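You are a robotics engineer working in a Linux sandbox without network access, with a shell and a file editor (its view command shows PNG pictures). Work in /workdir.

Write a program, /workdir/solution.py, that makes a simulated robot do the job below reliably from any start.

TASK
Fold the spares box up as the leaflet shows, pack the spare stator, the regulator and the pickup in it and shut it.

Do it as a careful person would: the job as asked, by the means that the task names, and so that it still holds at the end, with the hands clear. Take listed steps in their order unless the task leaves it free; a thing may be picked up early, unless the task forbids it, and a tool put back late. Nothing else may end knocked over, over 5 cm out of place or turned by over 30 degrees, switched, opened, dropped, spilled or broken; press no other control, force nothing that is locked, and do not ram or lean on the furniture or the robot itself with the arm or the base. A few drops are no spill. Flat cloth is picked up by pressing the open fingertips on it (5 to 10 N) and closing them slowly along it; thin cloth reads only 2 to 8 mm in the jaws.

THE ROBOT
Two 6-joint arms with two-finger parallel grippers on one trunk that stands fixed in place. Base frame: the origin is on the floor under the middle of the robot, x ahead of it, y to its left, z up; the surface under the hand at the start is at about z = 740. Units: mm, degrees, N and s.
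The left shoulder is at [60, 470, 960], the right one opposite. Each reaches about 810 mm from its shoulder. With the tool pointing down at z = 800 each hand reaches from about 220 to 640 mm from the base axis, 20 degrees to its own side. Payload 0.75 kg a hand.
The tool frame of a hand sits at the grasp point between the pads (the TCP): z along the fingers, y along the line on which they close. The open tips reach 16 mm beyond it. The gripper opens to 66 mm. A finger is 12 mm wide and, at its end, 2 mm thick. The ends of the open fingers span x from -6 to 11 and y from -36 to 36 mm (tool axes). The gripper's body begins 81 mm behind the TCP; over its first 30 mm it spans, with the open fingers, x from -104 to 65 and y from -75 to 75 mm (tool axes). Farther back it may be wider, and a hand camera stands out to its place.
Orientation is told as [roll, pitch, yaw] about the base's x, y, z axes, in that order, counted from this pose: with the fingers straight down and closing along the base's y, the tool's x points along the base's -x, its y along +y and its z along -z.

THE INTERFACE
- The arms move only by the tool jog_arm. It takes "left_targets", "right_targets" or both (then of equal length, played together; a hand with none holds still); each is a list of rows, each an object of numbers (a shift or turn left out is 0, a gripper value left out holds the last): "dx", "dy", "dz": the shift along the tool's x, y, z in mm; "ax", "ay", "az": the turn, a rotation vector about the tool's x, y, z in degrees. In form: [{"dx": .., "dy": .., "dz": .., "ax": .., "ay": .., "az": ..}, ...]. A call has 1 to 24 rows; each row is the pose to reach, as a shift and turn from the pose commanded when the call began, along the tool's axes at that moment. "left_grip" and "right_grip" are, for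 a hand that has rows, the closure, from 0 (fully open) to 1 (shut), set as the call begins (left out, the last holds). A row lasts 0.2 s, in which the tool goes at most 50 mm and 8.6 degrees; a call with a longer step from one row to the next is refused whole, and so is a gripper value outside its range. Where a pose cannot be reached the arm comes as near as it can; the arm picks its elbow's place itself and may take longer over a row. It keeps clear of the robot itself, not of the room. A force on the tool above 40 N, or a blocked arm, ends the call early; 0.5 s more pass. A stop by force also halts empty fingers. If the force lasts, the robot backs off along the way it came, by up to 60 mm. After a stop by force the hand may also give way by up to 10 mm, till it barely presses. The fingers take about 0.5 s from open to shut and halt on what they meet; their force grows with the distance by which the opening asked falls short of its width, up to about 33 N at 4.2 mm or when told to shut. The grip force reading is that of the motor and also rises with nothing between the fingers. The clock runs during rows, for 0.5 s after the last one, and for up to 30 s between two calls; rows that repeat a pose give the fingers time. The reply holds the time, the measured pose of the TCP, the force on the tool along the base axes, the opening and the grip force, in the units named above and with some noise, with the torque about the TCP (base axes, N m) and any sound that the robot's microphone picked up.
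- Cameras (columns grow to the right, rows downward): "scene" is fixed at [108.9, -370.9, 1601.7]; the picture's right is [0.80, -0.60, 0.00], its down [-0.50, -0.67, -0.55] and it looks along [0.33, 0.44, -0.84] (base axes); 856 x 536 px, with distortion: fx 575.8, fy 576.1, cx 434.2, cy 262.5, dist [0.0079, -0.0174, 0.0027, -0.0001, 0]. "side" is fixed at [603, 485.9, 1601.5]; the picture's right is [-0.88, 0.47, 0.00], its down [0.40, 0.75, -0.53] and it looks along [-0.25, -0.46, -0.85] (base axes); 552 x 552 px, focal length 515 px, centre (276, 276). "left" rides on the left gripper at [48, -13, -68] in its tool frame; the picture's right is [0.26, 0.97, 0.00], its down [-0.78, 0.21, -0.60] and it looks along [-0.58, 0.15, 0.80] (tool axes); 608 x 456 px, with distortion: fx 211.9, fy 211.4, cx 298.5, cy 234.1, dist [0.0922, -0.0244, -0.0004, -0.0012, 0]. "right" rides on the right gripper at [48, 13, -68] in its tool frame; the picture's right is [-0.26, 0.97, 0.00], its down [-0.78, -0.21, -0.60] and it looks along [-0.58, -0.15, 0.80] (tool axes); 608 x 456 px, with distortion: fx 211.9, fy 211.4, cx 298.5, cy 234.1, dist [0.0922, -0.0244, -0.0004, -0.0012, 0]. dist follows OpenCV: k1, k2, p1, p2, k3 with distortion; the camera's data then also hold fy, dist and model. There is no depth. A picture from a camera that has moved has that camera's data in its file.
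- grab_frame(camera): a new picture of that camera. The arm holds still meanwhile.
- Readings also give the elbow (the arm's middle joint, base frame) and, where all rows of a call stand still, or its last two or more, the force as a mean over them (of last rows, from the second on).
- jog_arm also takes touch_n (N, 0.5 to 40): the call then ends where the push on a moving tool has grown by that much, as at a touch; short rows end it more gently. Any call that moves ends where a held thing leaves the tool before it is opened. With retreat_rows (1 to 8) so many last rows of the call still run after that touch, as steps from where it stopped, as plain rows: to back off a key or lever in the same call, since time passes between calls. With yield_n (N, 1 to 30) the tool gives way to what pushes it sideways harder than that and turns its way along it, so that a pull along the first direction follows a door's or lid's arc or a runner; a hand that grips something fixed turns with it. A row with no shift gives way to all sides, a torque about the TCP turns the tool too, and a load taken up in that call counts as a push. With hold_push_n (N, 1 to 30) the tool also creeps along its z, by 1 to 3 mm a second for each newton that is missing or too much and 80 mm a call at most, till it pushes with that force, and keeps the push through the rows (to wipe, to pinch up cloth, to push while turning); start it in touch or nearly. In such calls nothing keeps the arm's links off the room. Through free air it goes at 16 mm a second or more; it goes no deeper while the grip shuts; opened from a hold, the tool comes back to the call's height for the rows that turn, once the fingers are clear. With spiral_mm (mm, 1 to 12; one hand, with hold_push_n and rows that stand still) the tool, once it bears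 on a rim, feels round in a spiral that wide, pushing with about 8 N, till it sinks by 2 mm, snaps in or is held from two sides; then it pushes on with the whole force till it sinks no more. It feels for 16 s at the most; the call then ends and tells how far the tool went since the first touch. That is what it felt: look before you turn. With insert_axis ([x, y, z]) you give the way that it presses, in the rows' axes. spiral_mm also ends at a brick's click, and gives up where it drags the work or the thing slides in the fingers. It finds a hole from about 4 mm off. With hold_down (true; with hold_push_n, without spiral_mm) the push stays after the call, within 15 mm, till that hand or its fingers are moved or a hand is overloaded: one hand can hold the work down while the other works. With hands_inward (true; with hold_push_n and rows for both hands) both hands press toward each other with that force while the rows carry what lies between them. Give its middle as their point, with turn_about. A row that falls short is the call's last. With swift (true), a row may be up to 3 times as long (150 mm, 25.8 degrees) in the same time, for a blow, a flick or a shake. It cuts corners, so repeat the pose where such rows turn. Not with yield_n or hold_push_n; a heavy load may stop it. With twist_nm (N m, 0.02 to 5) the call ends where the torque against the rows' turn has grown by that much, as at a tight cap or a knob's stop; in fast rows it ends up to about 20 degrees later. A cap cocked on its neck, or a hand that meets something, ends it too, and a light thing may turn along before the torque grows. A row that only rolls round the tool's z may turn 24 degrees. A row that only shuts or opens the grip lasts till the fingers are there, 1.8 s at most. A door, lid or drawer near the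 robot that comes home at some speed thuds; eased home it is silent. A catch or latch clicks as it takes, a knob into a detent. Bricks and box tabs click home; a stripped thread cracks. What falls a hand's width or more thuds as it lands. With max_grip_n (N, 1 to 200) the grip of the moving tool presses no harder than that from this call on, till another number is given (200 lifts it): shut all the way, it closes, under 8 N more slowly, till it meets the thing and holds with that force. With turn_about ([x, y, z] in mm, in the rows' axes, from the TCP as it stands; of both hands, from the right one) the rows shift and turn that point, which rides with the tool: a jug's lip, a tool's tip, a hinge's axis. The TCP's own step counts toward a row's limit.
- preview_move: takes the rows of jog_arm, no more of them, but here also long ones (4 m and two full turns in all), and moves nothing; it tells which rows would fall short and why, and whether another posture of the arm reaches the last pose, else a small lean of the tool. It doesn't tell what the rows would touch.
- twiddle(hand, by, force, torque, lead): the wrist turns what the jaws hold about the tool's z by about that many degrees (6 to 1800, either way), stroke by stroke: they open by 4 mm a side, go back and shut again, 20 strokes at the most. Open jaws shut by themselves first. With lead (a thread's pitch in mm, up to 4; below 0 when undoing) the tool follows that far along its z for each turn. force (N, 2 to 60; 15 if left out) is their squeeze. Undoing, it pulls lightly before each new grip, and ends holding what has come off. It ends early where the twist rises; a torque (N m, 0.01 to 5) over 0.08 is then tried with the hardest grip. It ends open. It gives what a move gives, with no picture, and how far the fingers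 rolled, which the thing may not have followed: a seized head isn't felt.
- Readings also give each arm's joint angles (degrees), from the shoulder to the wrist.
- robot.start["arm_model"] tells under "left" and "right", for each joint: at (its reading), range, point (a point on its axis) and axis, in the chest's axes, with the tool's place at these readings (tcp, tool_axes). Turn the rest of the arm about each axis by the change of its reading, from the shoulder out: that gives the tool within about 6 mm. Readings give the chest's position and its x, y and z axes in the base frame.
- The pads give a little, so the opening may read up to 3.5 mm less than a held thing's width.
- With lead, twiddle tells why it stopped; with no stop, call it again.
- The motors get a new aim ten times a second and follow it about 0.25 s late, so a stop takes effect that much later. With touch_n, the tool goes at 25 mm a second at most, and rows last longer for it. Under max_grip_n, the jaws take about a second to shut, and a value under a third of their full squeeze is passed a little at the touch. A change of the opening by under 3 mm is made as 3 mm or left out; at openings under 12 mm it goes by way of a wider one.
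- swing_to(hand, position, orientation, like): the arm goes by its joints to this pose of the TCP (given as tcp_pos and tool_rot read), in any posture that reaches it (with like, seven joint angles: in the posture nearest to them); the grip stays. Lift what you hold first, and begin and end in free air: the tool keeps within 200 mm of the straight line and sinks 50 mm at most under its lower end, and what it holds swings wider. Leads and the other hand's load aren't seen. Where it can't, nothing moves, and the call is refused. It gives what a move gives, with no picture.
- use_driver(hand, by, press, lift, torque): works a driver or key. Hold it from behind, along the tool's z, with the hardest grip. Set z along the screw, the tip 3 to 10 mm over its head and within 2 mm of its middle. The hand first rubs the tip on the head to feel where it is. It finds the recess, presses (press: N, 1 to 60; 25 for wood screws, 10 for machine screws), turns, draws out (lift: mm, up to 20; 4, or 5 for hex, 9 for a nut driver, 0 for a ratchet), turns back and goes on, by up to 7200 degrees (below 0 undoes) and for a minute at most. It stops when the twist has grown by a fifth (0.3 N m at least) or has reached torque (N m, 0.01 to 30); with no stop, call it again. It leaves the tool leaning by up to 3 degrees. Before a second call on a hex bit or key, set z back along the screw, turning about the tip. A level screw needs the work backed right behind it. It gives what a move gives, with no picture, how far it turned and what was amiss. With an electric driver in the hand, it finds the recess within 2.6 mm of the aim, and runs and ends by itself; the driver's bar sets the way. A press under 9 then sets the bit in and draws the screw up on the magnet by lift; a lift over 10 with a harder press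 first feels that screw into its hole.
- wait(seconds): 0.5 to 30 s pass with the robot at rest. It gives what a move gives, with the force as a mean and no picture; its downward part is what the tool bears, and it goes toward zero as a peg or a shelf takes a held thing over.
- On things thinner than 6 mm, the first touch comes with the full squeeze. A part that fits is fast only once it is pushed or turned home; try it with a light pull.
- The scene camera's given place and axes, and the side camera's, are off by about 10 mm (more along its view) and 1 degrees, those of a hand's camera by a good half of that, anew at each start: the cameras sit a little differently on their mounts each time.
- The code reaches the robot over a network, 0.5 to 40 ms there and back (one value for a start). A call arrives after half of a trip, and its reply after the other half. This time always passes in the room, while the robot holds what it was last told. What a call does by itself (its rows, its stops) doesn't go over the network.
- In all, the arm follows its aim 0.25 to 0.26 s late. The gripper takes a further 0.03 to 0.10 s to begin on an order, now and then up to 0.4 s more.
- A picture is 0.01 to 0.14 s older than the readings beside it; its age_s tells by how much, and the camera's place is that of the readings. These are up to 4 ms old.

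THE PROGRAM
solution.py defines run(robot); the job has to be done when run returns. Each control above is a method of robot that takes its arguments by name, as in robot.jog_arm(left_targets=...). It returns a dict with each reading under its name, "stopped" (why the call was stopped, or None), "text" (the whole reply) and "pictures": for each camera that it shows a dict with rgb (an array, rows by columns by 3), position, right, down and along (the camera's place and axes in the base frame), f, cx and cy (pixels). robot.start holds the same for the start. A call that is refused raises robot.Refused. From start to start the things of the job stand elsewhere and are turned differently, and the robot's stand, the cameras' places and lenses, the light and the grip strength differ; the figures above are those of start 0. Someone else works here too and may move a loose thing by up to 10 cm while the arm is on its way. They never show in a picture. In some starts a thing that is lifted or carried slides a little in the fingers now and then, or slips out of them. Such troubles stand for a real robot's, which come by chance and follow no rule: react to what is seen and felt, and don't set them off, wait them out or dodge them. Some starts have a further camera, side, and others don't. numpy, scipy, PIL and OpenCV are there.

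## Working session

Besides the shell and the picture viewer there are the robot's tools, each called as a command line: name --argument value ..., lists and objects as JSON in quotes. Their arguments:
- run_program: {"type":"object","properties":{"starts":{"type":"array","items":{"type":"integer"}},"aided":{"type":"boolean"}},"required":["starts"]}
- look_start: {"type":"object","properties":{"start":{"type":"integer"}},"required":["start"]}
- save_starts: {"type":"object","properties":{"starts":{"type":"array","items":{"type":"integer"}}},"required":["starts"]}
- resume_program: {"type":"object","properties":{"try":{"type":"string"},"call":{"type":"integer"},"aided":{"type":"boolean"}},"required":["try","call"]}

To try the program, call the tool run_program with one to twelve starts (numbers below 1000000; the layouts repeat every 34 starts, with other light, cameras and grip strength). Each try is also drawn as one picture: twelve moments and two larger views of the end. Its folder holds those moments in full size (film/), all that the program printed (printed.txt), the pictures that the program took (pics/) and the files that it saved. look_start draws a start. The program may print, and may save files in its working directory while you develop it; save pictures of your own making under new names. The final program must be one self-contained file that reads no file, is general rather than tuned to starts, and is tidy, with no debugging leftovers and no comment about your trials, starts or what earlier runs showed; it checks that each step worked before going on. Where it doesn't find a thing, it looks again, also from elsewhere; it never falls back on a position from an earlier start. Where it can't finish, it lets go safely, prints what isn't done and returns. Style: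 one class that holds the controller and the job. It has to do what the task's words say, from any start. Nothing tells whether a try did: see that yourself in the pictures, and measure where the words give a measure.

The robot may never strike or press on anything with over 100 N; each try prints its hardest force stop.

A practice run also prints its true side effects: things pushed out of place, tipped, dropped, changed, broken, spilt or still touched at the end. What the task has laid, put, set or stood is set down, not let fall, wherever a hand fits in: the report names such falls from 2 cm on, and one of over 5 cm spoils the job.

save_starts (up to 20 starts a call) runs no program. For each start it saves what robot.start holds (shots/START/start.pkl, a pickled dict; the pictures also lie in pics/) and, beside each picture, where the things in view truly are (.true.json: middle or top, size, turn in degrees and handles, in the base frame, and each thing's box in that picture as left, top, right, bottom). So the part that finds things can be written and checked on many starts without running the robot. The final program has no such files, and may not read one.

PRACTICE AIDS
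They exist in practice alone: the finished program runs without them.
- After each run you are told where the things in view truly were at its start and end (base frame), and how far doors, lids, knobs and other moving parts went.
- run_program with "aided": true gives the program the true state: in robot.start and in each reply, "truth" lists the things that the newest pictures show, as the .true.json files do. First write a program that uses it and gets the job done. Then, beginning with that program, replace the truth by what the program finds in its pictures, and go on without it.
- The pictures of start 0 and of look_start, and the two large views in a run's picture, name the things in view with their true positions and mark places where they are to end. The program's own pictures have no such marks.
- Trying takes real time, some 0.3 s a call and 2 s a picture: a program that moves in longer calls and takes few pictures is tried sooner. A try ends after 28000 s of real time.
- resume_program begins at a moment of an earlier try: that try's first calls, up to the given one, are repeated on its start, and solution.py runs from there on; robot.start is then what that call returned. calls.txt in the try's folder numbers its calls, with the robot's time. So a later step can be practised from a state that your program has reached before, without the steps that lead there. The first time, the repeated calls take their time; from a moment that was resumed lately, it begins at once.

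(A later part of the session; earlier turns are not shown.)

```bash
cd /workdir && cat dev/a_head.py dev/b_motion.py
```

```text
"""Folds the spares box from its flat blank, packs the three spares and shuts it.

Units are mm, degrees and N. The box frame has its origin on the table under the middle of the
floor, u across the blank, v along it toward the lid, and z up.
"""
import contextlib
import itertools

import cv2
import numpy as np
from scipy.ndimage import map_coordinates
from scipy.spatial.transform import Rotation


class SparesBoxJob:
    HANDS = ("left", "right")
    TABLE = 740.0
    CARD = 3.0
    TIP = 16.0
    DOWN = np.diag([-1.0, 1.0, -1.0])
    JOINTS = [0, 1, 3, 4, 5, 6]

    # Panels of the blank: parent, a point on the crease, the crease's axis, convex outline.
    PANELS = {
        "floor": (None, None, None, [(-96.5, -76.6), (96.5, -76.6), (96.5, 76.8), (-96.5, 76.8)]),
        "front": ("floor", (0, -76.6), (-1, 0), [(-96, -127.5), (96, -127.5), (96, -76.6), (-96, -76.6)]),
        "top": ("front", (0, -127.5), (-1, 0), [(-93, -134.4), (93, -134.4), (93, -127.5), (-93, -127.5)]),
        "inner": ("top", (0, -134.4), (-1, 0), [(-91, -183.2), (91, -183.2), (93, -134.4), (-93, -134.4)]),
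        "back": ("floor", (0, 76.8), (1, 0), [(-96, 76.8), (96, 76.8), (96, 127.7), (-96, 127.7)]),
        "lid": ("back", (0, 127.7), (1, 0), [(-91.8, 127.7), (91.8, 127.7), (91.8, 271.1), (-91.8, 271.1)]),
        "flap": ("lid", (0, 271.1), (1, 0), [(-87, 271.1), (87, 271.1), (76, 313.3), (-76, 313.3)]),
    }
    for s, mark in ((1, "+"), (-1, "-")):
        for name, parent, point, axis, outline in (
                ("side", "floor", (96.5, 0), (0, -s), [(96.5, -73.2), (147.7, -73.2), (147.7, 73.2), (96.5, 73.2)]),
                ("front ear", "side" + mark, (0, -73.2), (-1, 0),
                 [(99.5, -132), (136, -132), (145.6, -113), (145.6, -73.2), (99.5, -73.2)]),
                ("back ear", "side" + mark, (0, 73.2), (1, 0),
                 [(99.5, 73.2), (145.6, 73.2), (145.6, 113), (136, 132), (99.5, 132)]),
                ("wing", "lid", (91.8, 0), (0, -s),
                 [(91.8, 135), (103, 139), (114, 148), (125, 163), (135, 181), (135, 248.5), (91.8, 264.5)])):
            PANELS[name + mark] = (parent, (s * point[0], point[1]), axis, (np.array(outline) * (s, 1))[::s])
    del s, mark, name, parent, point, axis, outline
    CREASES = list(PANELS)[1:]

    # Parts: outer radius, the turn after which they look the same;
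    # the ways round that the jaws can take them, their opening, the width that they then hold, the tips'
    # height and the grip's distance from the middle; their place in the box and the tool's yaw there.
    PARTS = {
        "stator": {"radius": 40, "period": 45, "grasps": range(-105, 180, 15), "open": 44, "held": (18, 34),
                   "height": 9, "offset": 25, "goal": (-38, 2), "yaw": -90},
        "regulator": {"radius": 38, "period": 360, "grasps": (0, 90, 180, 270), "open": 66, "held": (48, 62),
                      "height": 6, "offset": 0, "goal": (46, 14), "yaw": 0},
        "pickup": {"radius": 28, "period": 180, "grasps": (0, 180), "open": 66, "held": (15, 58),
                   "height": 7, "offset": 0, "goal": (44, -38), "yaw": -90},
    }

    class Unfinished(Exception):
        """A step that could not be done."""

    class Setback(Exception):
        """A try at a step that went wrong."""

    def __init__(self, robot):
        self.robot = robot
        self.reading = dict(robot.start)
        self.arm = robot.start["arm_model"]
        self.links = {h: self.measure_links(h) for h in self.HANDS}
        self.mount = {h: self.camera_mount(h, robot.start["pictures"][h]) for h in self.HANDS}
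        self.fixed_cameras = [c for c in robot.start["pictures"] if c not in self.HANDS]
        self.setup_model()
        self.setup_motion()
        self.clicks = 0
        self.holds = {}  # how a hand holds the box down
        self.bias = {h: np.zeros(3) for h in self.HANDS}  # where a fingertip last felt the table
        self.loose = {}  # the creases that the step in hand can change, with their ranges
        self.places = {}  # x, y and yaw of each part
        self.packed = set()
        self.carried = None  # the part in the right hand, and the pose in which it was gripped
        self.edge = self.vacant = None  # the table's near edge, and the spots that are free for a part

    # ------------------------------------------------------------------ geometry

    @staticmethod
    def turn(vector):
        """Rotation matrix of a rotation vector in degrees."""
        x, y, z = np.radians(np.asarray(vector, float))
        return cv2.Rodrigues(np.array([x, y, z]))[0]

    @staticmethod
    def turn_of(matrix):
        return Rotation.from_matrix(matrix).as_rotvec(degrees=True)

    @classmethod
    def tool(cls, yaw, tilt=0.0, toward=0.0):
        """Tool axes: fingers down, turned by yaw, then tilted so that they point toward an azimuth."""
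        a = np.radians(toward)
        return cls.turn([tilt * np.sin(a), -tilt * np.cos(a), 0]) @ cls.turn([0, 0, yaw]) @ cls.DOWN

    @staticmethod
    def yaw_of(axes):
        return np.degrees(np.arctan2(-axes[0, 1], axes[1, 1]))

    def forward(self, hand, q):
        """TCP, tool axes, joint axes and joint places for the six joint angles q."""
        model = self.arm[hand]
        rot, shift, axes, points = np.eye(3), np.array([0.0, 0.0, 960.0]), [], []
        for angle, j in zip(q, self.JOINTS):
            axis, point = np.array(model["axis"][j]), np.array(model["point"][j])
            axes.append(rot @ axis)
            points.append(rot @ point + shift)
            step = self.turn(axis / np.linalg.norm(axis) * (angle - model["at"][j]))
            shift = shift + rot @ (point - step @ point)
            rot = rot @ step
        return rot @ model["tcp"] + shift, rot @ np.array(model["tool_axes"]).T, np.array(axes), np.array(points)

    def jacobian(self, hand, q):
        p, R, axes, points = self.forward(hand, q)
        return p, R, np.vstack([np.radians(np.cross(axes, p - points).T), axes.T])

    def measure_links(self, hand):
        """The shoulder's place, the links' lengths and the arm's axes with all joints at zero."""
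        tcp, axes, joint_axes, points = self.forward(hand, np.zeros(6))
        upper, fore = points[2] - points[1], points[4] - points[2]
        return {"shoulder": points[1], "upper": np.linalg.norm(upper), "fore": np.linalg.norm(fore),
                "hand": np.linalg.norm(tcp - points[4]), "axes": axes,
                "signs": np.round(joint_axes[np.arange(6), [2, 1, 1, 2, 1, 2]]),
                "lean": np.degrees([np.arctan2(upper[0], upper[2]), np.arctan2(fore[0], fore[2])]),
                "limits": np.array(self.arm[hand]["range"])[self.JOINTS]}

    def inverse(self, hand, pose, near=None):
        """Joint angles for a pose, and the room in degrees that the tightest joint has left."""
        links = self.links[hand]
        wrist = pose[0] - links["hand"] * pose[1][:, 2] - links["shoulder"]
        a, b, span = links["upper"], links["fore"], np.linalg.norm(wrist)
        reach = min(span, a + b - 0.01)
        azimuth = np.degrees(np.arctan2(wrist[1], wrist[0]))
        upper = np.degrees(np.arccos(wrist[2] / span) - np.arccos((a * a + reach * reach - b * b) / (2 * a * reach)))
        bend = np.degrees(np.arccos((reach * reach - a * a - b * b) / (2 * a * b)))
        shoulder, pitch = upper - links["lean"][0], upper + bend - links["lean"][1]
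        rest = (self.turn([0, 0, azimuth]) @ self.turn([0, pitch, 0])).T @ pose[1] @ links["axes"].T
        flex = np.degrees(np.arccos(np.clip(rest[2, 2], -1, 1)))
        roll, spin = np.degrees([np.arctan2(rest[1, 2], rest[0, 2]), np.arctan2(rest[2, 1], -rest[2, 0])])
        options = [(np.array([azimuth, shoulder, pitch - shoulder, roll + flip, flex * (1 - flip / 90), spin + flip])
                    * links["signs"] + 180) % 360 - 180 for flip in (0, 180)]
        if near is None:
            q = min(options, key=lambda q: abs(q[3]) + 100 * (q[4] < 0))
        else:
            q = min((near + (q - near + 180) % 360 - 180 for q in options), key=lambda q: np.abs(q - near).sum())
        return q, min(np.min(q - links["limits"][:, 0]), np.min(links["limits"][:, 1] - q), (a + b - 8 - span) / 2)

    def joints(self, hand):
        return np.array(self.reading[hand + "_joint angles"])[self.JOINTS]

    def read_pose(self, hand):
        rot = Rotation.from_euler("xyz", self.reading[hand + "_tool_rot"], degrees=True).as_matrix()
        return np.array(self.reading[hand + "_tcp_pos"], float), rot @ self.DOWN

    def corrected(self, hand, pose, q, offsets):
        """The pose to which the joints' offsets carry a pose that is read at the angles q."""
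        p0, R0 = self.forward(hand, q)[:2]
        p1, R1 = self.forward(hand, q + offsets)[:2]
        return pose[0] + p1 - p0, R1 @ R0.T @ pose[1]

    def pose(self, hand):
        """Where the TCP truly is."""
        return self.corrected(hand, self.read_pose(hand), self.joints(hand), self.state[self.slot[hand]][:6])

    # ------------------------------------------------------------------ motion

    STIFFNESS = np.radians([60.0, 200.0, 190.0, 15.0, 60.0, 10.0])  # N m a degree
    FRICTION = 6.0  # by so much a pressing hand reads more than it presses

    def setup_motion(self):
        """Each joint trails its command by a sag, and by a play against the way that it last went."""
        self.command = {h: self.read_pose(h) for h in self.HANDS}
        self.aim = {h: self.joints(h) for h in self.HANDS}
        self.way = {h: np.zeros(6) for h in self.HANDS}
        self.push = {h: np.zeros(3) for h in self.HANDS}
        self.shut_jaws = {h: False for h in self.HANDS}
        self.trail = {h: np.zeros((6, 2)) for h in self.HANDS}
        self.trail_cov = {h: np.tile(np.diag([0.3, 0.1]) ** 2, (6, 1, 1)) for h in self.HANDS}

    def between(self, a, b, share):
        return a[0] + share * (b[0] - a[0]), self.turn(share * self.turn_of(b[1] @ a[1].T)) @ a[1]

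    def gap(self, a, b):
        """Shift and turn from pose a to pose b."""
        return np.r_[b[0] - a[0], self.turn_of(b[1] @ a[1].T)]

    def note(self, reply):
        self.reading.update(reply)
        self.clicks += str(reply.get("heard")).count("click")
        return reply

    def offsets(self, hand):
        return self.state[self.slot[hand][:6]]

    def aimed(self, hand):
        """The true pose at which the hand was last aimed."""
        return self.forward(hand, self.aim[hand] + self.offsets(hand))[:2]

    def lead(self, hand, q, way, push):
        """By how much the command has to lie ahead of the angles q to get there and push."""
        p, _, J = self.jacobian(hand, q)
        out = np.linalg.norm((p - self.links[hand]["shoulder"])[:2]) / 500
        sag = np.array([0, 0.25 - 0.6 * out ** 2, 0, 0, 0, 0]) + self.trail[hand][:, 0]
        play = np.array([0.35, 0.3 + 0.5 * out ** 2, 0.42, 0.1, 0.12, 0.3]) + self.trail[hand][:, 1]
        return sag + np.maximum(play, 0) * way + np.degrees(J[:3].T) @ push / 1000 / self.STIFFNESS

    def send(self, rows, **options):
        """Plays rows of poses, as the readings would show them."""
        targets = {}
        for hand, poses in rows.items():
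            p0, R0 = self.command[hand]
            steps = [np.r_[R0.T @ (p - p0), self.turn_of(R0.T @ R)].tolist() for p, R in poses]
            targets[hand + "_targets"] = [dict(zip(("dx", "dy", "dz", "ax", "ay", "az"), s)) for s in steps]
        self.shut_jaws.update({h: options[h + "_grip"] == 1 for h in rows if h + "_grip" in options})
        reply = self.note(self.robot.jog_arm(**targets, **options))
        if not reply["stopped"] and "short" not in reply["text"]:
            self.command.update({hand: poses[-1] for hand, poses in rows.items()})
            return
        for hand in self.HANDS if reply["stopped"] else rows:
            self.command[hand], self.aim[hand] = self.read_pose(hand), self.joints(hand)
            self.way[hand], self.push[hand] = np.zeros(6), np.zeros(3)
            self.trail_cov[hand][:, 0, 0] += 0.5
        raise self.Setback(reply["stopped"] or "a pose was out of reach")

    def drive(self, courses, push=None, free=False, rest=0, **options):
        """Leads the joints through rows of angles. With free, what they miss by is taken as friction."""
        rows = {}
        for hand, course in courses.items():
            force = np.asarray((push or {}).get(hand, np.zeros(3)), float)
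            forces = force if force.ndim == 2 else [force] * len(course)
            rows[hand] = []
            for q, force in zip(course, forces):
                step = q - self.aim[hand]
                self.way[hand] = np.clip(self.way[hand] + step / 0.04, -1, 1)
                self.trail_cov[hand][:, 0, 0] += 0.001 * np.abs(step[:3]).sum()
                self.aim[hand], self.push[hand] = q, force
                rows[hand].append(self.forward(hand, q + self.lead(hand, q, self.way[hand], force))[:2])
        rows = self.subdivide({h: self.command[h] for h in rows}, rows, 49, 8.4)
        rows = {hand: poses + poses[-1:] * rest for hand, poses in rows.items()}
        for first in range(0, len(next(iter(rows.values()))), 24):
            self.send({hand: poses[first:first + 24] for hand, poses in rows.items()}, **options)
        for hand in courses if free else ():
            for j, miss in enumerate(self.joint_miss(hand)):
                H, P = np.array([1, self.way[hand][j]]), self.trail_cov[hand][j] + np.diag([0.06, 0.02]) ** 2
                gain = P @ H / (H @ P @ H + 0.05 ** 2)
                self.trail[hand][j] = np.clip(self.trail[hand][j] + gain * miss, (-2, -0.4), (2, 0.4))
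                self.trail_cov[hand][j] = P - np.outer(gain, H @ P)

    def joint_miss(self, hand):
        return self.aim[hand] - self.joints(hand)

    def subdivide(self, starts, paths, step, turn):
        """Cuts paths of equal length into rows of at most step mm and turn degrees."""
        rows = {hand: [] for hand in paths}
        for k in range(len(next(iter(paths.values())))):
            ends = {h: (path[k - 1] if k else starts[h], path[k]) for h, path in paths.items()}
            gaps = [self.gap(*pair) for pair in ends.values()]
            count = max(max(np.linalg.norm(g[:3]) / step, np.linalg.norm(g[3:]) / turn, 0.1) for g in gaps)
            count = int(np.ceil(count))
            for hand, pair in ends.items():
                rows[hand] += [self.between(*pair, (i + 1) / count) for i in range(count)]
        return rows

    def solve(self, hand, pose, near=None):
        q, room = self.inverse(hand, pose, near)
        if room < 0:
            raise self.Setback(f"the {hand} arm can't reach {np.round(pose[0])}")
        return q

    def move(self, paths, step=8.0, **options):
        """Moves hands along straight lines through true poses, step mm a row."""
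        courses = {}
        for hand, poses in self.subdivide({h: self.aimed(h) for h in paths}, paths, step, 5).items():
            q, courses[hand] = self.aim[hand] + self.offsets(hand), []
            for pose in poses:
                q = self.solve(hand, pose, q)
                courses[hand].append(q - self.offsets(hand))
        self.drive(courses, **options)

    def travel(self, targets, **options):
        """Moves hands through free air by their joints, easing in at the end."""
        ends = {h: self.solve(h, pose) - self.offsets(h) for h, pose in targets.items()}
        count = int(max(np.max(np.abs(ends[h] - self.aim[h]) / (3, 3, 4, 7, 6, 7.5)) for h in ends)) + 1
        shares = np.r_[np.arange(1, count), count - 0.4, count - 0.1, count] / count
        courses = {h: [self.aim[h] + s * (q - self.aim[h]) for s in shares] for h, q in ends.items()}
        self.drive(courses, free=True, **options)

    def rise(self, hand, height):
        """Lifts a hand straight up till its fingertips are that far over the table."""
        self.holds.pop(hand, None)
        p, R = self.pose(hand)
        lift = self.TABLE + height - p[2] - self.TIP * R[2, 2]
        if lift > 5:
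            self.move({hand: [(p + (0, 0, 5), R), (p + (0, 0, lift), R)]}, step=25)

    def park(self, hand, R=None):
        """Takes a hand out of the other's way, and there turns it about to suit the tool axes R."""
        self.rise(hand, 90)
        spot = np.array([350.0, 300.0 if hand == "left" else -300.0, self.TABLE + 190])
        for axes in (self.aimed(hand)[1], R):
            if axes is not None:
                pose = max(((spot, self.tool(self.yaw_of(axes) + turn)) for turn in (0, -20, 20)),
                           key=lambda pose: min(self.inverse(hand, pose)[1], 5))
                if np.linalg.norm(self.gap(self.aimed(hand), pose)) > 15:
                    self.travel({hand: pose})

    def approach(self, hand, pose, height=90):
        """Brings a hand to a pose from straight above."""
        lift = max(0, self.TABLE + height - pose[0][2] - self.TIP * pose[1][2, 2])
        above = pose[0] + (0, 0, lift), pose[1]
        gap = self.gap(self.aimed(hand), above)
        if np.linalg.norm(gap[3:]) > 100:
            self.park(hand, pose[1])
        if np.linalg.norm(gap[:2]) > 30 or np.linalg.norm(gap[3:]) > 12:
            self.rise(hand, height)
            self.travel({hand: above})
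        if np.linalg.norm(self.gap(self.aimed(hand), pose)) > 0.1:
            self.move({hand: [pose]}, step=20, free=True)

    def miss(self, hand):
        """From where the fingertips are to where they were aimed."""
        (p0, R0), (p1, R1) = self.pose(hand), self.aimed(hand)
        return p1 - p0 + self.TIP * (R1[:, 2] - R0[:, 2])

    def effort(self, hand):
        """The force with which the hand pushes, from how far its joints are held off their aim."""
        give = np.degrees(self.jacobian(hand, self.aim[hand])[2][:3].T) / 1000 / self.STIFFNESS[:, None]
        return self.push[hand] + np.linalg.lstsq(give, self.joint_miss(hand), rcond=None)[0]

    def settle(self, *hands, within=1.0):
        """Corrects the command until hands in free air are where they were aimed."""
        for _ in range(4):
            hands = [h for h in hands if np.linalg.norm(self.miss(h)) > within]
            if not hands:
                return True
            for hand in hands:
                if np.linalg.norm(self.reading[hand + "_contact_force"]) > 16:
                    raise self.Setback(f"the {hand} hand has met something")
                miss = self.joint_miss(hand)
                trailing = np.abs(miss) > (0.07, 0.07, 0.1, 0.3, 0.2, 0.6)
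                self.way[hand] = np.where(trailing, np.sign(miss), self.way[hand])
            self.drive({h: [self.aim[h]] for h in hands}, free=True)
        return False

    def synchronise(self, hand):
        """Tells the arm its pose in absolute terms, so that its command is exactly known."""
        p, R = self.read_pose(hand)
        orientation = Rotation.from_matrix(R @ self.DOWN).as_euler("xyz", degrees=True)
        self.note(self.robot.swing_to(hand=hand, position=p.tolist(), orientation=orientation.tolist(),
                                      like=list(self.reading[hand + "_joint angles"])))
        self.command[hand], self.aim[hand] = (p, R), self.joints(hand)

    def grip(self, hand, width, **options):
        closure = {hand + "_grip": float(np.clip(1 - width / 66.0, 0, 1))}
        self.send({hand: [self.command[hand]]}, **closure, **options)

    def level_frame(self):
        return self.box_frame()[0], self.turn([0, 0, self.state[self.slot["box"][5]]])

    def at(self, point, R, side=0.0):
        """The TCP pose that puts the fingertip at y = side on a point, both given in the box frame."""
        origin, axes = self.level_frame()
        return origin + axes @ (np.asarray(point, float) - R @ (3, side, self.TIP)), axes @ R

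    def tip(self, hand, side=0.0):
        """Where the fingertip at y = side is in the box frame."""
        (p, R), (origin, axes) = self.pose(hand), self.level_frame()
        return axes.T @ (p + R @ (3, side, self.TIP) - origin)

    def force(self, vector):
        """A force given in the box frame, along the base's axes."""
        return np.asarray(vector, float) @ self.level_frame()[1].T
```

```bash
cd /workdir && cat dev/d_fold.py
```

```text
    # ------------------------------------------------------------------ handling the card

    FLANK = np.array([0, 0.29, 0.96])  # up the side of fingers that come from behind the box

    def angle(self, crease):
        return self.state[self.slot[crease]]

    def other(self, hand):
        return self.HANDS[hand == "left"]

    def place(self):
        """The box's x, y and yaw on the table."""
        return self.state[self.slot["place"]]

    def measure(self, views, creases, shifted):
        """Fits the box's place, and some creases within their ranges of angles. Tells whether the views agree."""
        before = self.state.copy(), self.cov.copy()
        self.loosen(self.slot["place"], shifted)
        for crease in list(creases) * min(len(creases), 2):
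            angles = np.arange(creases[crease][0], creases[crease][1] + 1, 3.0)
            scores = self.scan(views, self.varied(self.slot[crease], angles))
            self.state[self.slot[crease]] = angles[np.argmax(scores - 0.003 * np.abs(angles - self.angle(crease)))]
            self.loosen(self.slot[crease], 4)
        result = self.fit(views, (20, 12, 8, 5, 3, 2, 1.5))
        agreed = result["share"] > 0.27 and result["count"] > 40
        self.state, self.cov = (result["state"], result["cov"]) if agreed else before
        return agreed

    def guess_creases(self, views, creases):
        """Sets some creases to the combination of angles that suits the views best."""
        if creases:
            slots = [self.slot[crease] for crease in creases]
            ranges = [np.linspace(*limits, round(100 ** (1 / max(2, len(creases))))) for limits in creases.values()]
            states = self.varied(slots, [self.state[slots], *itertools.product(*ranges)])
            self.state = states[np.argmax(self.scan(views, states))]

    def search(self, views, creases):
        """Finds the box in some views wherever it now is. Tells whether they agree."""
        before = self.state.copy(), self.cov.copy()
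        yaws = self.place()[2] + np.arange(-45, 46, 3.0)
        for _ in range(2):
            self.guess_creases(views, creases)
            self.state[self.slot["place"]] = self.search_box(views, yaws)
        self.guess_creases(views, creases)
        if self.measure(views, creases, (15, 15, 6)) and self.measure(views, creases, (4, 4, 2)):
            return True
        self.state, self.cov = before
        return False

    def look(self, creases=None, cameras=None, shifted=(4, 4, 2), anywhere=False):
        """Measures the box, with the other cameras too if the given ones don't suffice."""
        views, every = {}, (*self.HANDS, *self.fixed_cameras)
        for group in dict.fromkeys((cameras or every, every)):
            views.update({camera: self.grab(camera) for camera in group if camera not in views})
            if self.measure(list(views.values()), creases or {}, shifted):
                return
        if not (anywhere and self.search(list(views.values()), {})):
            raise self.Setback("the box isn't seen where it was")

    def relocate(self):
        """With the hands free, finds the box wherever it now is."""
        for hand in (None, *self.HANDS):
            if hand:
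                self.travel({hand: (np.array([350.0, 90 if hand == "left" else -130, 990]), self.aimed(hand)[1])})
            views = [self.grab(camera) for camera in (*self.HANDS, *self.fixed_cameras)]
            if hand:
                self.park(hand)
            if self.search(views, self.loose):
                return
        raise self.Setback("the box isn't to be seen")

    def touch_down(self, hand, point, R, side=0.0, within=1.5):
        """Sets a fingertip down on a point of the box frame. Returns the height at which it reads there."""
        corner = max(-(R @ (x, 2 * np.sign(side), 0))[2] for x in (-9, 8))
        point = np.array(point, float) + (0, 0, corner)
        self.move({hand: [self.at(point + (0, 0, 9), R, side)]}, free=True)
        self.settle(hand, within=within)
        for depth in (-1, 3, 7):
            self.move({hand: [self.at(point - (0, 0, depth), R, side)]}, step=4, push={hand: (0, 0, -3)})
            if self.effort(hand)[2] < -2:
                self.aim[hand] = self.joints(hand)
                return self.tip(hand, side)[2]
        raise self.Setback("the fingertip met nothing")

    def bear(self, hand, down, across=(0, 0)):
        """Sets the force with which a hand presses where it stands, across being in the box frame."""
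        (p, R), aimed = self.pose(hand), self.aimed(hand)[1]
        pose = p + self.TIP * (R[:, 2] - aimed[:, 2]), aimed
        self.move({hand: [pose] * 2}, push={hand: self.force((*across, -down))})
        lack = down + self.FRICTION - self.reading[hand + "_contact_force"][2]
        if abs(lack) > 4:
            self.move({hand: [pose] * 2}, push={hand: self.force((*across, -down - np.clip(lack, -6, 10)))})

    def hold(self, hand, u, v, tilt=28.0, narrow=False, turned=0.0, alone=True):
        """Presses the card onto the table with both fingertips, set apart across the box or else together."""
        way, turn = 1 if hand == "right" else -1, self.turn([0, 0, turned])
        if self.holds.get(hand) == (u, v, turned) and np.linalg.norm((self.tip(hand) - turn @ (u, v, 0))[:2]) < 12:
            return
        R = turn @ self.tool(0 if narrow else 90 * way, tilt, 90 * way)
        if alone:
            self.park(self.other(hand))
        self.rise(hand, 90)
        self.approach(hand, self.at(turn @ (u, v, 80), R))
        self.grip(hand, 0 if narrow else 66)
        self.look(cameras=(hand, "scene"))
        self.touch_down(hand, turn @ (u, v, self.CARD), R, within=5)
        self.bear(hand, 10)
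        self.holds[hand] = u, v, turned

    def drag(self, goal):
        """Slides the box under the hands that hold it down, toward an x, y and yaw on the table."""
        def fingertips():
            ends = [p + side * R[:, 1] for p, R in map(self.pose, self.holds) for side in (-33, 33)]
            return np.array(ends) @ (1, 1j, 0)

        def carried(pose, place):
            turn = self.turn([0, 0, place[2] - start[2]])
            return np.r_[place[:2], 0] + turn @ (pose[0] - np.r_[start[:2], 0]), turn @ pose[1]

        for hand in self.holds:
            self.bear(hand, 10)
        poses, before = {hand: self.pose(hand) for hand in self.holds}, fingertips()
        start, aim = self.place(), np.array(goal, float)
        for _ in range(2):
            miss = goal - self.place()
            if np.linalg.norm(miss[:2]) < 4 and abs(miss[2]) < 1.5:
                break
            places = np.linspace(aim - miss, aim, int(abs(miss[2]) / 10) + 2)[1:]
            paths = {hand: [carried(pose, place) for place in places] for hand, pose in poses.items()}
            ways = {hand: (path[-1][0] - self.pose(hand)[0])[:2] for hand, path in paths.items()}
            self.move(paths, push={h: (*(4.5 * way / max(np.linalg.norm(way), 5)), -10) for h, way in ways.items()})
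            after = fingertips()
            turned = np.angle(np.vdot(before - before.mean(), after - after.mean()))
            middle = after.mean() + np.exp(1j * turned) * (complex(*start[:2]) - before.mean())
            self.state[self.slot["place"]] = middle.real, middle.imag, start[2] + np.degrees(turned)
            aim += np.clip(goal - self.place(), (-10, -10, -5), (10, 10, 5))
        for hand in self.holds:
            self.bear(hand, 10)
        self.look(shifted=(10, 10, 8), anywhere=True)

    def flap_frame(self, hinge, outward):
        """For a flap: a function from (distance, lift, angle) to the box frame, and its outward direction."""
        out = self.turn([0, 0, outward])[:, 0]

        def point(distance, lift, angle):
            c, s = np.cos(np.radians(angle)), np.sin(np.radians(angle))
            return np.r_[hinge, 1.5] + (distance * c - lift * s) * out + (0, 0, distance * s + lift * c)

        return point, out

    def start_flap(self, hand, hinge, outward, length, R, force=10.0, top=40.0):
        """Presses a fingertip against the edge of a flat flap and lifts it, so that it stays ajar."""
        point, out = self.flap_frame(hinge, outward)
        side = 33.0 * np.sign(R[:, 1] @ out)
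        landing = point(length + 5, -1.5, 0)
        above = landing + (0, 0, 52) - 70 * (R[:, 2] @ out) * out
        self.approach(hand, self.at(above, R, side))
        self.grip(hand, 66)
        self.look(cameras=self.HANDS)
        table = self.touch_down(hand, landing, R, side)
        if table > 9:
            raise self.Setback("the fingertip came down on the card")
        bias = self.bias[hand] = np.array([0, 0, table])
        edge = self.at(point(length, -1.5, 0) + bias, R, side)
        self.move({hand: [edge] * 2}, step=3, push={hand: self.force(-force * out + (0, 0, -3))})
        if self.tip(hand, side)[2] > table + 0.6:
            pushes = [self.force(-a * out + (0, 0, -b)) for a, b in [(4, 8)] * 3 + [(force, 5)] * 2]
            self.move({hand: [edge] * 5}, push={hand: np.array(pushes)})
        self.move({hand: [edge] * 2}, push={hand: self.force(-force * out + (0, 0, -0.5))})
        angles = np.degrees(np.r_[0.3:3:0.5, 3:9:1.0, 9:np.radians(top) * length:max(2.5, length / 30)] / length)
        pushes = [self.force(point(-force, min(a / 2, 140 / length), a) - point(0, 0, a)) for a in angles]
        self.move({hand: [self.at(point(length, -1.5, a) + bias, R, side) for a in angles]}, step=50,
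                  push={hand: np.array(pushes)})
        self.move({hand: [self.at(point(length + 8, 0, top) + (0, 0, 15), R, side),
                          self.at(landing + (0, 0, max(50, point(length, 0, top)[2])), R, side)]})

    def raise_flap(self, hand, hinge, outward, length, R, ajar, over, lean=0.0):
        """Gets a fingertip under a flap that stands ajar and folds it over to the given angle."""
        point, out = self.flap_frame(hinge, outward)
        sign, bias = np.sign(R[:, 1] @ out), self.bias[hand]
        under = min(14.0, point(length, -1.5, ajar)[2] - 1)

        def pose(a, half=12.0):
            axes = self.turn(np.cross((0, 0, 1), out) * np.interp(a, (50, 125), (0, lean))) @ R
            if a > 90:
                spot = point(length - np.interp(a, (100, 135), (16, 11)), -2, a)
            else:
                spot = point(length, -1.5, a) + np.interp(a, (45, 80), (under, 16)) * R[:, 2] / -R[2, 2]
            return self.at(spot + bias, axes, sign * half)

        def push(a, force=4.5):
            if a < 80:
                return self.force(-np.interp(a, (45, 75), (6, force)) * out + (0, 0, np.interp(a, (20, 70), (3, 0))))
            across = min(force, 2 + 0.6 * force) * np.sin(np.radians(a))
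            return self.force(-across * out + (0, 0, force * np.cos(np.radians(a))))

        start = pose(ajar, 33)
        self.grip(hand, 66)
        self.approach(hand, (start[0] + self.force(8 * out + (0, 0, 8)), start[1]))
        self.settle(hand)
        self.move({hand: [(start[0] + self.force(8 * out), start[1])]}, step=3, push={hand: (0, 0, -0.5)})
        self.move({hand: [start] * 2}, step=3, push={hand: self.force(-5 * out)})
        angles = np.r_[np.arange(ajar, 75, 5), max(ajar, 78)]
        self.move({hand: [pose(a, 33) for a in angles]}, step=50, push={hand: np.array([push(a) for a in angles])})
        angles = np.r_[np.arange(114, over, 7), over]
        self.move({hand: [pose(a) for a in angles]}, step=50, push={hand: np.array([push(a) for a in angles])},
                  **{hand + "_grip": 1 - 24 / 66})
        for force in range(8, 21, 3):
            arm = self.tip(hand, sign * 12) - bias - point(0, 0, 0)
            reached = np.degrees(np.arctan2(arm[2], arm @ out)) + 3
            if reached > min(over - 1, 168):
                break
            self.move({hand: [pose(over)] * 2}, push={hand: push(over, force)})
        back = over - 72
        self.move({hand: [pose(a) for a in np.linspace(over, back, 9)]}, step=12)
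        p, axes = self.aimed(hand)
        self.move({hand: [(p + self.force(7 * out + (0, 0, 10)), axes), (p + self.force(7 * out + (0, 0, 35)), axes)]})

    def panel_point(self, panel, point, **angles):
        """Where a point of the flat blank is in the box frame, with some creases at other angles."""
        state = self.state.copy()
        for crease, angle in angles.items():
            state[self.slot[crease]] = angle
        (p, R), (origin, axes) = self.panel_frames(state)[panel], self.level_frame()
        return axes.T @ (p + R @ np.r_[point, self.CARD / 2] - origin)

    def fold_ear(self, hand, ear, over):
        """Takes an ear by its upper edge and swings it in."""
        s, end = 1 if ear[-1] == "+" else -1, 1 if ear.startswith("back") else -1
        side, spot = "side" + ear[-1], (134 * s, 115 * end)

        def pose(angle, lean, above=0.0):
            point = self.panel_point(ear, spot, **{ear: angle, side: lean})
            yaw = np.clip(s * end * (angle - 90) + self.place()[2], -103, 103) - self.place()[2]
            return self.at(point + (0, 0, above), self.tool(yaw))

        start, lean = self.angle(ear), self.angle(side)
        self.grip(hand, 36)
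        self.approach(hand, pose(start, lean, 50))
        self.look({ear: (start - 15, start + 15), side: (lean - 12, lean + 12)}, self.HANDS)
        start, lean = self.angle(ear), self.angle(side)
        self.move({hand: [pose(start, lean)]}, free=True)
        self.settle(hand, within=2)
        self.grip(hand, 0)
        while over > 150 and self.inverse(hand, pose(over, 83))[1] < 1:
            over -= 3
        self.move({hand: [pose(a, 83) for a in np.linspace(start, over, 24)]}, step=20)
        self.move({hand: [pose(a, 83) for a in np.linspace(over, over - 75, 8)]}, step=20)
        self.grip(hand, 36)
        # Only from the ear's outer, blue side can the camera tell how far it is turned.
        p, R = pose(over - 75, 83, 50)
        self.move({hand: [(p, R), (p + self.force((0, 65 * end, 5)), R)]}, step=20)
        self.state[self.slot[ear]] = over - 80

    def shift(self, hand, goal):
        """Drags the box, which the hand holds down, to the goal. One hand can turn it only a little."""
        steer = 9 if abs(self.holds[hand][1]) < 100 else 2
        beyond = np.zeros(3)
        for slack in (1.2, 1.4, 1.7, 2, 2.4):
            miss = goal - self.place()
            if np.linalg.norm(miss[:2]) < 10 * slack and (abs(miss[2]) < 5 * slack or steer < 5):
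                return
            self.park(self.other(hand))
            self.drag(self.place() + np.clip(miss + beyond, (-300, -300, -steer), (300, 300, steer)))
            beyond = np.clip(goal - self.place(), (-8, -8, -4), (8, 8, 4)) * 0.7
        raise self.Setback("the box doesn't follow the hand")

    def bring_near(self, goal, reach, turn):
        """Brings the box within that reach and turn of the goal. To turn it, each hand sets a fingertip on it."""
        for _ in range(9):
            miss = goal - self.place()
            distance, askew = np.linalg.norm(miss[:2]), abs(miss[2]) > turn
            if distance > (85 if askew else reach):
                v, tilt = (18, 15) if self.angle("side+") > 45 else (45, 0)
                self.hold("left", 0, v, tilt, turned=180 * (abs(miss[2]) > 90))
                self.shift("left", goal - askew * np.r_[55 * miss[:2] / distance, miss[2]])
            elif askew:
                stroke = np.clip(miss[2], -46, 46)
                for hand, v in ("left", 112), ("right", -112):
                    self.hold(hand, 0, v, 20, narrow=True, turned=miss[2] - stroke / 2, alone=v > 0)
                self.drag(goal if stroke == miss[2] else self.place() + (0, 0, stroke))
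            else:
                return
        raise self.Setback("the box doesn't follow the hands")

    def tow(self, goal):
        """Takes the box by its front wall and slides it to an x, y and yaw on the table."""
        for slack in (1.2, 1.2, 1.6, 2):
            miss = goal - self.place()
            if np.linalg.norm(miss[:2]) < 10 * slack and abs(miss[2]) < 4 * slack:
                return
            self.park("left")
            self.rise("right", 90)
            self.grip("right", 36)
            self.approach("right", self.at((0, -73, 80), self.tool(0)))
            self.look(cameras=("right", "scene"))
            self.move({"right": [self.at((0, -73, 34), self.tool(0))]}, free=True)
            self.grip("right", 0)
            if self.reading["right_width"] < 4:
                raise self.Setback("the jaws missed the front wall")
            self.state[self.slot["place"]] = goal
            self.move({"right": [self.at((0, -73, 34), self.tool(0))]}, free=True)
            self.settle("right", within=3)
            self.grip("right", 36)
            self.rise("right", 90)
            self.look(shifted=(10, 10, 8), anywhere=True)
        raise self.Setback("the box doesn't follow the hand")

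    def over_front(self, v, z, tilt, side=21.5):
        """The pose in which the fingers come from ahead of the box, the one at y = side being at v and z."""
        return self.at((0, v, z), self.tool(0, tilt, 90), side)

    def raise_front(self, hand):
        """Pushes the front wall upright and tips the inner wall over, ending with a finger on each."""
        pose, nudge = self.over_front, {hand: self.force((0, 2.5, 0))}
        if self.angle("top") + self.angle("inner") > 35:
            self.grip(hand, 43)
            self.approach(hand, pose(-135, 62, 45))
            self.move({hand: [pose(-52, 70, 45)]}, step=6, push=nudge)
            return
        _, v, z = self.panel_point("inner", (0, -183))
        self.approach(hand, pose(v - 30, z + 20, 36, 0))
        self.grip(hand, 0)
        self.move({hand: [pose(v - 14, z - 16, 36, 0)]}, free=True)
        self.move({hand: [pose(v + 2, z - 16, 36, 0)] * 2}, step=4, push=nudge)
        angles = np.linspace(np.arctan2(z - 16, -79 - v), np.pi / 2, 20)[1:]
        radii = np.interp(angles, (0.6, 1.4), (np.hypot(z - 16, -79 - v) - 2, 82))
        self.move({hand: [pose(-79 - r * np.cos(a), r * np.sin(a), 38, 0) for a, r in zip(angles, radii)]}, push=nudge)
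        self.move({hand: [pose(-79, 84, 40)]}, step=7, push=nudge, **{hand + "_grip": 1 - 43 / 66})
        self.arc(hand, 8, 40, -75, (0, 3, -1))

    def arc(self, hand, first, last, hinge, push):
        """Leads the inner finger round the front wall's upper edge. Tells whether the card gave way."""
        angles = np.radians(np.linspace(first, last, int(abs(last - first) / 8) + 1))
        poses = [self.over_front(hinge + 34 * np.sin(a), 53 + 32 * np.cos(a), np.interp(a, (0.3, 1.3), (40, 25)))
                 for a in angles]
        self.move({hand: poses}, step=50, push={hand: self.force(push)})
        return self.miss(hand)[2] > -9

    def roll_front(self, hand):
        """Rolls the inner wall down over the ears, while the outer finger keeps the front wall up."""
        for hinge in (-76, -72, -79):
            self.arc(hand, 56, 72, hinge, (0, 0, -2))
            if self.arc(hand, 80, 112, hinge, (0, 0, -3)) and self.arc(hand, 120, 128, hinge + 1, (0, -2, -4)):
                self.move({hand: [self.over_front(hinge + 27, 24, 12), self.over_front(-50, 16, 0)]}, step=4,
                          push={hand: self.force((0, -1, 0))})
                return
            self.arc(hand, 96, 48, hinge, (0, 0, 0))
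        raise self.Setback("the inner wall doesn't pass the ears")

    def lock_front(self, hand):
        """Pinches the rolled wall and rocks it till both of its tabs have clicked into the floor."""
        self.grip(hand, 0)
        for k, tilt in enumerate((8, 14, 2, -5) + (8, -5) * 3 + (14, -7) * 3):
            if self.clicks >= 2 and k % 2 == 0:
                break
            self.move({hand: [self.at((0, -70, 18), self.tool(0, tilt, 90))] * 2}, step=4)
        self.move({hand: [self.at((0, -71, 18), self.tool(0))]}, step=4)
        self.grip(hand, 36)
        self.rise(hand, 90)

    def behind(self, point):
        """The pose in which the shut fingers come from behind the box to a point of its frame."""
        return self.at(point, self.tool(0, 40, -90), -2)

    def lift_lid(self, hand, upright):
        """Lifts the lid, which stands ajar, on the shut fingers: till upright, or else part way and down again."""
        lid, bias = self.flap_frame((0, 127.7), 90)[0], self.bias[hand]
        angles = np.arange(min(self.angle("back") + self.angle("lid"), 70), 73, 5)
        path = [lid(143, 0, a) - min(22, lid(143, 0, a)[2] - 4) * self.FLANK for a in angles]
        start = path[0] + (0, 27, 0)
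        path += [lid(121, 0, a) for a in (80, 90, 100)] if upright else [*path[::-1], start]
        self.grip(hand, 0)
        self.approach(hand, self.behind(start + bias))
        self.move({hand: [self.behind(point + bias) for point in path]}, step=15, push={hand: self.force((0, -1, 0))})

    def raise_back(self, hand):
        """Lifts the lid out of the way and pushes the back wall upright."""
        wall, bias = self.flap_frame((0, 76.8), 90)[0], self.bias[hand]
        self.lift_lid(hand, upright=True)
        self.move({hand: [self.behind(point + bias) for point in ((0, 121, 45), (0, 133, 22), (0, 136, 7))]}, step=12)
        angles = np.r_[6, 8:89:5]
        path = [wall(52, -1.5, a) - np.interp(a, (20, 75), (0, 10)) * self.FLANK for a in angles]
        pushes = [(0, -np.interp(a, (25, 55), (5, 1.5)), np.interp(a, (25, 55), (1.5, 0))) for a in angles]
        self.move({hand: [self.behind(point + bias) for point in path]}, step=50, push={hand: self.force(pushes)})
        self.move({hand: [self.behind(point) for point in ((0, 125, 38), (0, 200, 60))]}, step=12)
```

```bash
cd /workdir && cat dev/x_dev.py dev/g0.py sub.py build.py t52.py; ls
```

```text
import pickle, os, time, sys, builtins
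FILM=(); CAMS=('scene',); PATIENCE=4
def print(*a,**k):
    builtins.print(*a,**k)
    if 'file' not in k: builtins.print('>>',*a,file=open('trace.txt','a'))
np.set_printoptions(precision=1,suppress=True,linewidth=220)
class Spy:
    def __init__(s,robot): s.r=robot; s.start=robot.start; s.Refused=robot.Refused; s.n=0; s.log=[]; s.truth={}; s.job=None
    def __getattr__(s,name):
        f=getattr(s.r,name)
        def g(**kw):
            r=f(**kw); s.n+=1
            for t in r.get('truth') or []: s.truth[t['name'].replace('spares box ','')]=dict(t,call=s.n)
            s.log.append((s.n,name,kw,{k:v for k,v in r.items() if k not in('pictures','truth','text')},dict(s.job.command) if s.job else None))
            if r.get('stopped') or 'short' in r['text'] or 'sound' in r['text'] or 'heard' in r['text']:
                s.job.log('   #',[l[:170] for l in r['text'].split('\n') if not l.startswith(('left_','right_','time','left joints','right joints','chest'))])
            return r
        return g
TN={'side-':'left side','side+':'right side','front ear-':'left front ear','front ear+':'right front ear','back ear-':'left back ear','back ear+':'right back ear','front':'front wall','top':'wall top','inner':'inner wall','back':'back wall','lid':'lid','wing-':'left lid wing','wing+':'right lid wing','flap':'lid flap'}
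class Dev(SparesBoxJob):
    def __init__(s,robot,ck=None):
        spy=Spy(robot)
        if ck:
            d=pickle.load(open(ck,'rb'))
            if isinstance(d,tuple): d={'job':d[2],'n':d[0][-1][0],'truth':d[1][-1][4]}
            s.__dict__.update(d["job"]); s.failures=0; s.__dict__.setdefault('casts',{}); s.robot=spy; spy.n=d['n']; spy.truth=d['truth']; s.note({k:v for k,v in robot.start.items() if k!='pictures'})
        else: super().__init__(spy)
        spy.job=s; s.views=[]
    def ck(s,name):
        pickle.dump({'job':{k:v for k,v in s.__dict__.items() if k not in('robot','views')},'n':s.robot.n,'truth':s.robot.truth},open(f'ck_{name}.pkl','wb'))
    def grab(s,cam):
        v=super().grab(cam)
        w={k:x for k,x in v.items() if k not in('colour','light','warm','kind')}; w['rgb']=cv2.imencode('.png',w['rgb'])[1]
        s.views.append((s.robot.n,w,s.state.copy(),s.cov.copy(),{k:dict(x) for k,x in s.robot.truth.items()},{h:s.reading[h+'_width'] for h in s.HANDS}))
        return v
    def dump(s): pickle.dump((s.robot.log,s.views,{k:v for k,v in s.__dict__.items() if k not in('robot','views')}),open('log.pkl','wb'))
    def T(s,*cams,tag=''):
        for c in cams or ('scene',): s.grab(c)
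        t=s.robot.truth; b=t.get('spares box',{})
        print('T',s.robot.n,tag,'box',b.get('centre'),b.get('yaw'),b.get('tilt'),' '.join(f"{k}={t[v]['now']:.0f}{'' if t[v]['call']>s.robot.n-len(cams or [1]) else '?'}" for k,v in TN.items() if v in t and abs(t[v]['now'])>.5 and s.changed(k,t[v]['now'])))
    def changed(s,k,a):
        d=s.__dict__.setdefault('shown',{}); c=abs(d.get(k,0)-a)>1.5
        if c: d[k]=a
        return c
    def H(s,h,tag='',side=0):
        print('H',s.robot.n,tag,h,'tip',s.tip(h,side),'miss',s.level_frame()[1].T@s.miss(h),'F',s.level_frame()[1].T@s.reading[h+'_contact_force'],'w',s.reading[h+'_width'])
    def log(s,*a):
        with open('trace.txt','a') as f: print(s.robot.n,*a,file=f)
    def where(s):
        f=sys._getframe(2); o=[]
        while f and len(o)<2:
            if f.f_code.co_name not in('move','drive','grip','send','travel','look','measure','<lambda>'): o.append(f'{f.f_code.co_name}:{f.f_lineno}')
            f=f.f_back
        return '<'.join(o)
    def tru(s,ks):
        t=s.robot.truth; return ' '.join(f"{k}={s.angle(k):.0f}/{t[TN[k]]['now']:.0f}" if TN[k] in t else f"{k}={s.angle(k):.0f}" for k in ks)
    def fit(s,*a,**k):
        r=super().fit(*a,**k); s.last=(int(r['count']),round(r['share'],2)); return r
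    def measure(s,views,creases,shifted):
        ok=super().measure(views,creases,shifted); b=s.robot.truth.get('spares box',{})
        s.log('L',s.where(),'' if ok else 'FAILED',len(views),*s.last,s.place(),b.get('centre',[0,0])[:2],b.get('yaw'),s.tru(creases))
        return ok
    def move(s,paths,*a,**k):
        super().move(paths,*a,**k); w=s.where()
        if w.split(':')[0] in('rise','approach'): return
        A=s.level_frame()[1].T
        for h in paths: s.log('  ',w,h[0],'tip',s.tip(h),'miss',A@s.miss(h),'F',(A@s.reading[h+'_contact_force']).round(),'w',s.reading[h+'_width'])
        if w.split(':')[0] in FILM:
            for c in CAMS: s.grab(c)
            t=s.robot.truth; b=t.get('spares box',{})
            s.log('     T',b.get('centre'),b.get('yaw'),b.get('tilt'),' '.join(f"{k}={t[v]['now']:.0f}" for k,v in TN.items() if v in t and s.changed(k,t[v]['now'])))
    def part_truth(s,k,m):
        c=s.robot.truth.get({'stator':'spare stator'}.get(k,k))
        if not c: return f'{k} {m[0]:.2f} {np.array(m[1:])}'
        p=max(s.PARTS[k]['period'],2)
        return f"{k} {m[0]:.2f} {np.array(m[1:3]).round()} err {m[1]-c['centre'][0]:.0f},{m[2]-c['centre'][1]:.0f},{(m[3]-c['yaw']+p/2)%p-p/2:.0f} tilt {c['tilt']}"
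    def assign(s,matches):
        r=super().assign(matches); s.log('S',' | '.join(s.part_truth(k,m) for k,m in r.items())); return r
    def match_part(s,view,part,spot,reach):
        m=super().match_part(view,part,spot,reach)
        if reach==40: s.log('P',s.part_truth(part,m))
        return m
    def map_table(s,v):
        super().map_table(v); s.log('edge',s.edge,'vacant',len(s.vacant),s.vacant.min(0),s.vacant.max(0))
    def calibrate_mount(s,v):
        r=super().calibrate_mount(v); s.log('mount',r,s.state[s.slot[v['camera']][6:]]); return r
    def let_go(s):
        s.log('LETGO',sys.exc_info()[1]); s.failures=s.__dict__.get('failures',0)+1
        if s.failures>PATIENCE: raise SystemError('enough')
        super().let_go()
    def go(s,first=0,last=99):
        try:
            for k,step in enumerate(s.steps()):
                if first<=k<=last:
                    s.ck(str(k)); s.log('=====',k,step[0],step[2:],s.reading['time_s'],time.strftime('%M:%S')); s.attempt(*step)
            s.ck('end'); print('DONE',s.robot.n)
        except (s.Unfinished,SystemError) as e: print('GAVE UP',k,e,s.robot.n)
        finally: s.dump()

    def shape(s,h,q):
        p,R,_,pts=s.forward(h,q); w=s.reading[h+'_width']/2
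        B=[((-37,-75,-100),(15,75,-73)),((45,-25,-110),(65,25,-72)),((-104,-30,-140),(-60,30,-93)),((-60,-35,-165),(50,35,-100)),((-28,-30,-225),(28,30,-165))]
        for g in (1,-1):
            for (x0,x1,y0,y1,z0,z1) in ((-6,10,0,7,2,16),(-15,16,0,15,-18,2),(-25,20,2,26,-45,-18),(-30,20,4,36,-73,-45)):
                a,b=sorted((g*(w+y0),g*(w+y1))); B.append(((x0,a,z0),(x1,b,z1)))
        B=np.array(B,float); t=np.stack(np.meshgrid(*[np.linspace(0,1,4)]*3),-1).reshape(-1,3)
        P=(B[:,0,None]+t*(B[:,1]-B[:,0])[:,None]).reshape(-1,3)@R.T+p
        return p,R,B,P,pts
    def clear(s,courses):
        out={}
        n=len(next(iter(courses.values())))
        for k in sorted({*range(0,n,2),n-1}):
            S={h:s.shape(h,(courses[h][k] if h in courses else s.joints(h))+s.offsets(h)) for h in s.HANDS}
            for h in s.HANDS:
                p,R,B,P,pts=S[h]; L=(S[s.other(h)][3]-p)@R
                d=np.maximum(B[:,0,None]-L,L-B[:,1,None]); d=np.where(d.max(2)>0,np.linalg.norm(np.maximum(d,0),axis=2),d.max(2))
                out['hands']=min(out.get('hands',999),d.min())
                if h in courses:
                    out['plat']=min(out.get('plat',999),np.maximum(P[:,0]-179,P[:,2]-848).min())
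                    body=P[:320]; out['table']=min(out.get('table',999),body[:,2].min()-740-10)
                    for nme,(fp,fR) in s.panel_frames().items():
                        F=s.faces[nme]; out['card']=min(out.get('card',999),(((body-fp)@fR)@F[:,:3].T-F[:,3]).max(1).min())
                    out['joint']=min(out.get('joint',999),3*np.min(np.minimum(courses[h][k]-s.links[h]['limits'][:,0],s.links[h]['limits'][:,1]-courses[h][k])))
        return {k:round(v) for k,v in out.items() if v<10}
    def drive(s,courses,*a,**k):
        c={k:v for k,v in s.clear(courses).items() if k!='card' or s.__dict__.get('cardwarn')}
        if c: s.log('   !',s.where(),list(courses),c)
        return super().drive(courses,*a,**k)
    def queue(s):
        L=open('/workdir/queue.txt').read().split('\n'); open('/workdir/queue.txt','w').write('\n'.join(L[1:])); print('CASE',L[0]); exec(L[0],{'j':s,'np':np,'G':globals()})
    def before(s,name,f,times=1):
        g=getattr(Dev,name); n=[times]
        def w(self,*a,**k):
            n[0]-=1
            if n[0]>=0: f()
            return g(self,*a,**k)
        setattr(Dev,name,w)
    def off(s,u,v,yaw=0): s.state[s.slot['place']]+=s.force((u,v,0))+(0,0,yaw)
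    def fail(s): raise s.Setback('test')
    def drops(s,**where):
        g=Dev.put
        def put(self,spot,R):
            part=self.carried[0]
            if part in where:
                u,v,h=where.pop(part); P=lambda u,v,h:self.grasp_pose(part,self.place()[:2]+self.force((u,v,0))[:2],R,h)
                self.move({'right':[self.grasp_pose(part,spot,R,66),P(u,v,66),P(u,v,h)]},step=15); self.grip('right',66); self.note(self.robot.wait(seconds=1)); self.grip('right',0); self.fail()
            g(self,spot,R)
        Dev.put=put
    def fail_in(s,name,count):
        g=Dev.move; n=[count]
        def move(self,*a,**k):
            SparesBoxJob.move(self,*a,**k) if sys._getframe(1).f_code.co_name in('rise','approach') else g(self,*a,**k)
            if sys._getframe(1).f_code.co_name==name:
                n[0]-=1
                if n[0]==0: self.fail()
        Dev.move=move
FILM=(); CAMS=('left',); PATIENCE=4
def run(robot):
    Dev(robot).go()
def sub(f,a,b):
    f='/workdir/dev/'+f+'.py'
    s=open(f).read(); assert s.count(a)==1,(f,a,s.count(a)); open(f,'w').write(s.replace(a,b))
import sys
parts=[f'/workdir/dev/{n}.py' for n in 'a_head b_motion c_vision cc_parts d_fold e_pack f_job'.split()]
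src=''.join(open(p).read() for p in parts)
open('/workdir/job.py','w').write(src)
if len(sys.argv)>1:
    if sys.argv[1]=='final': out=src+'\n\ndef run(robot):\n    SparesBoxJob(robot).work()\n'
    else: out=src+'\n'+open('/workdir/dev/x_dev.py').read()+'\n'+open(sys.argv[1]).read()
    open('/workdir/solution.py','w').write(out)
import pickle,cv2,numpy as np
D=pickle.load(open('/tmp/spots.pkl','rb'))
xs, ys = np.arange(200, 720, 2.0), np.arange(-650, 400, 2.0)
def peaks(L,valid,plain,pos,edge,mode):
    if mode>0: plain=plain&(xs>edge+4)
    light = np.where(plain, L, np.percentile(L[valid], 70))
    ground = cv2.medianBlur(np.clip(200 * light, 0, 255).astype(np.uint8), 71) / 200
    s=np.clip(0.88 - light / (ground + 0.01), 0, 0.25)
    if mode>1:
        inner=cv2.erode(np.uint8(plain),np.ones((5,5)))
        g=cv2.morphologyEx(light,cv2.MORPH_GRADIENT,np.ones((3,3)))/(ground+.01)
        t=np.clip(g-0.1,0,0.25)*inner
        s=(s+t)/2 if mode==2 else t
    dark = cv2.GaussianBlur(s * (ground > 0.4), (0, 0), 7)
    near = valid & (np.hypot(xs[None] - pos[0], ys[:, None] - pos[1]) < 330)
    P = np.argwhere((dark == cv2.dilate(dark, np.ones((25, 25)))) & (dark > 0.025) & near)
    return [(xs[i],ys[j]) for j,i in sorted(P, key=lambda peak: -dark[tuple(peak)])[:8]]
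for mode in range(4):
    E={}; n=0
    for d,c,L,valid,plain,pos,T,edge in D:
        P=peaks(L.astype(np.float32),valid,plain,pos,edge,mode); n+=len(P)
        for p,t in T.items():
            i,j=int((t[0]-200)/2),int((t[1]+650)/2)
            if valid[j-25:j+25,max(0,i-25):i+25].mean()>.85 and np.hypot(t[0]-pos[0],t[1]-pos[1])<300:
                E.setdefault(p,[]).append(min([np.abs(np.subtract(q,t)).max() for q in P]+[99]))
    print(mode,round(n/len(D),1),{p:(len(e),np.percentile(e,(50,90)).round().tolist(),int((np.array(e)>22).sum()),int((np.array(e)>30).sum())) for p,e in E.items()})
angs.py
blank.png
build.py
calfit.pkl
cl.py
dev
insp.pkl
job.py
layouts.pkl
leaf.png
leaf.py
lg.py
m.png
m2.png
m3.png
mont.py
old
ov.py
peek.py
pics
pr.sh
pv.py
queue.txt
rm.sh
rs.sh
runs
sheet.py
sheet0.png
sheet12.png
sheet24.png
shots
sm.sh
solution.py
st.py
start0
sub.py
t1.py
t10.py
t11.py
t12.py
t13.py
t14.py
t15.py
t16.py
t17.py
t18.py
t19.py
t2.py
t20.py
t21.py
t22.py
t23.py
t24.py
t25.py
t26.py
t27.py
t28.py
t29.py
t3.py
t30.py
t31.py
t32.py
t33.py
t34.py
t35.py
t36.py
t37.py
t38.py
t39.py
t4.py
t40.py
t41.py
t42.py
t43.py
t44.py
t45.py
t46.py
t47.py
t48.py
t49.py
t5.py
t50.py
t51.py
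t52.py
t6.py
t7.py
t8.py
t9.py
tr.sh
util.py
wings.py
```

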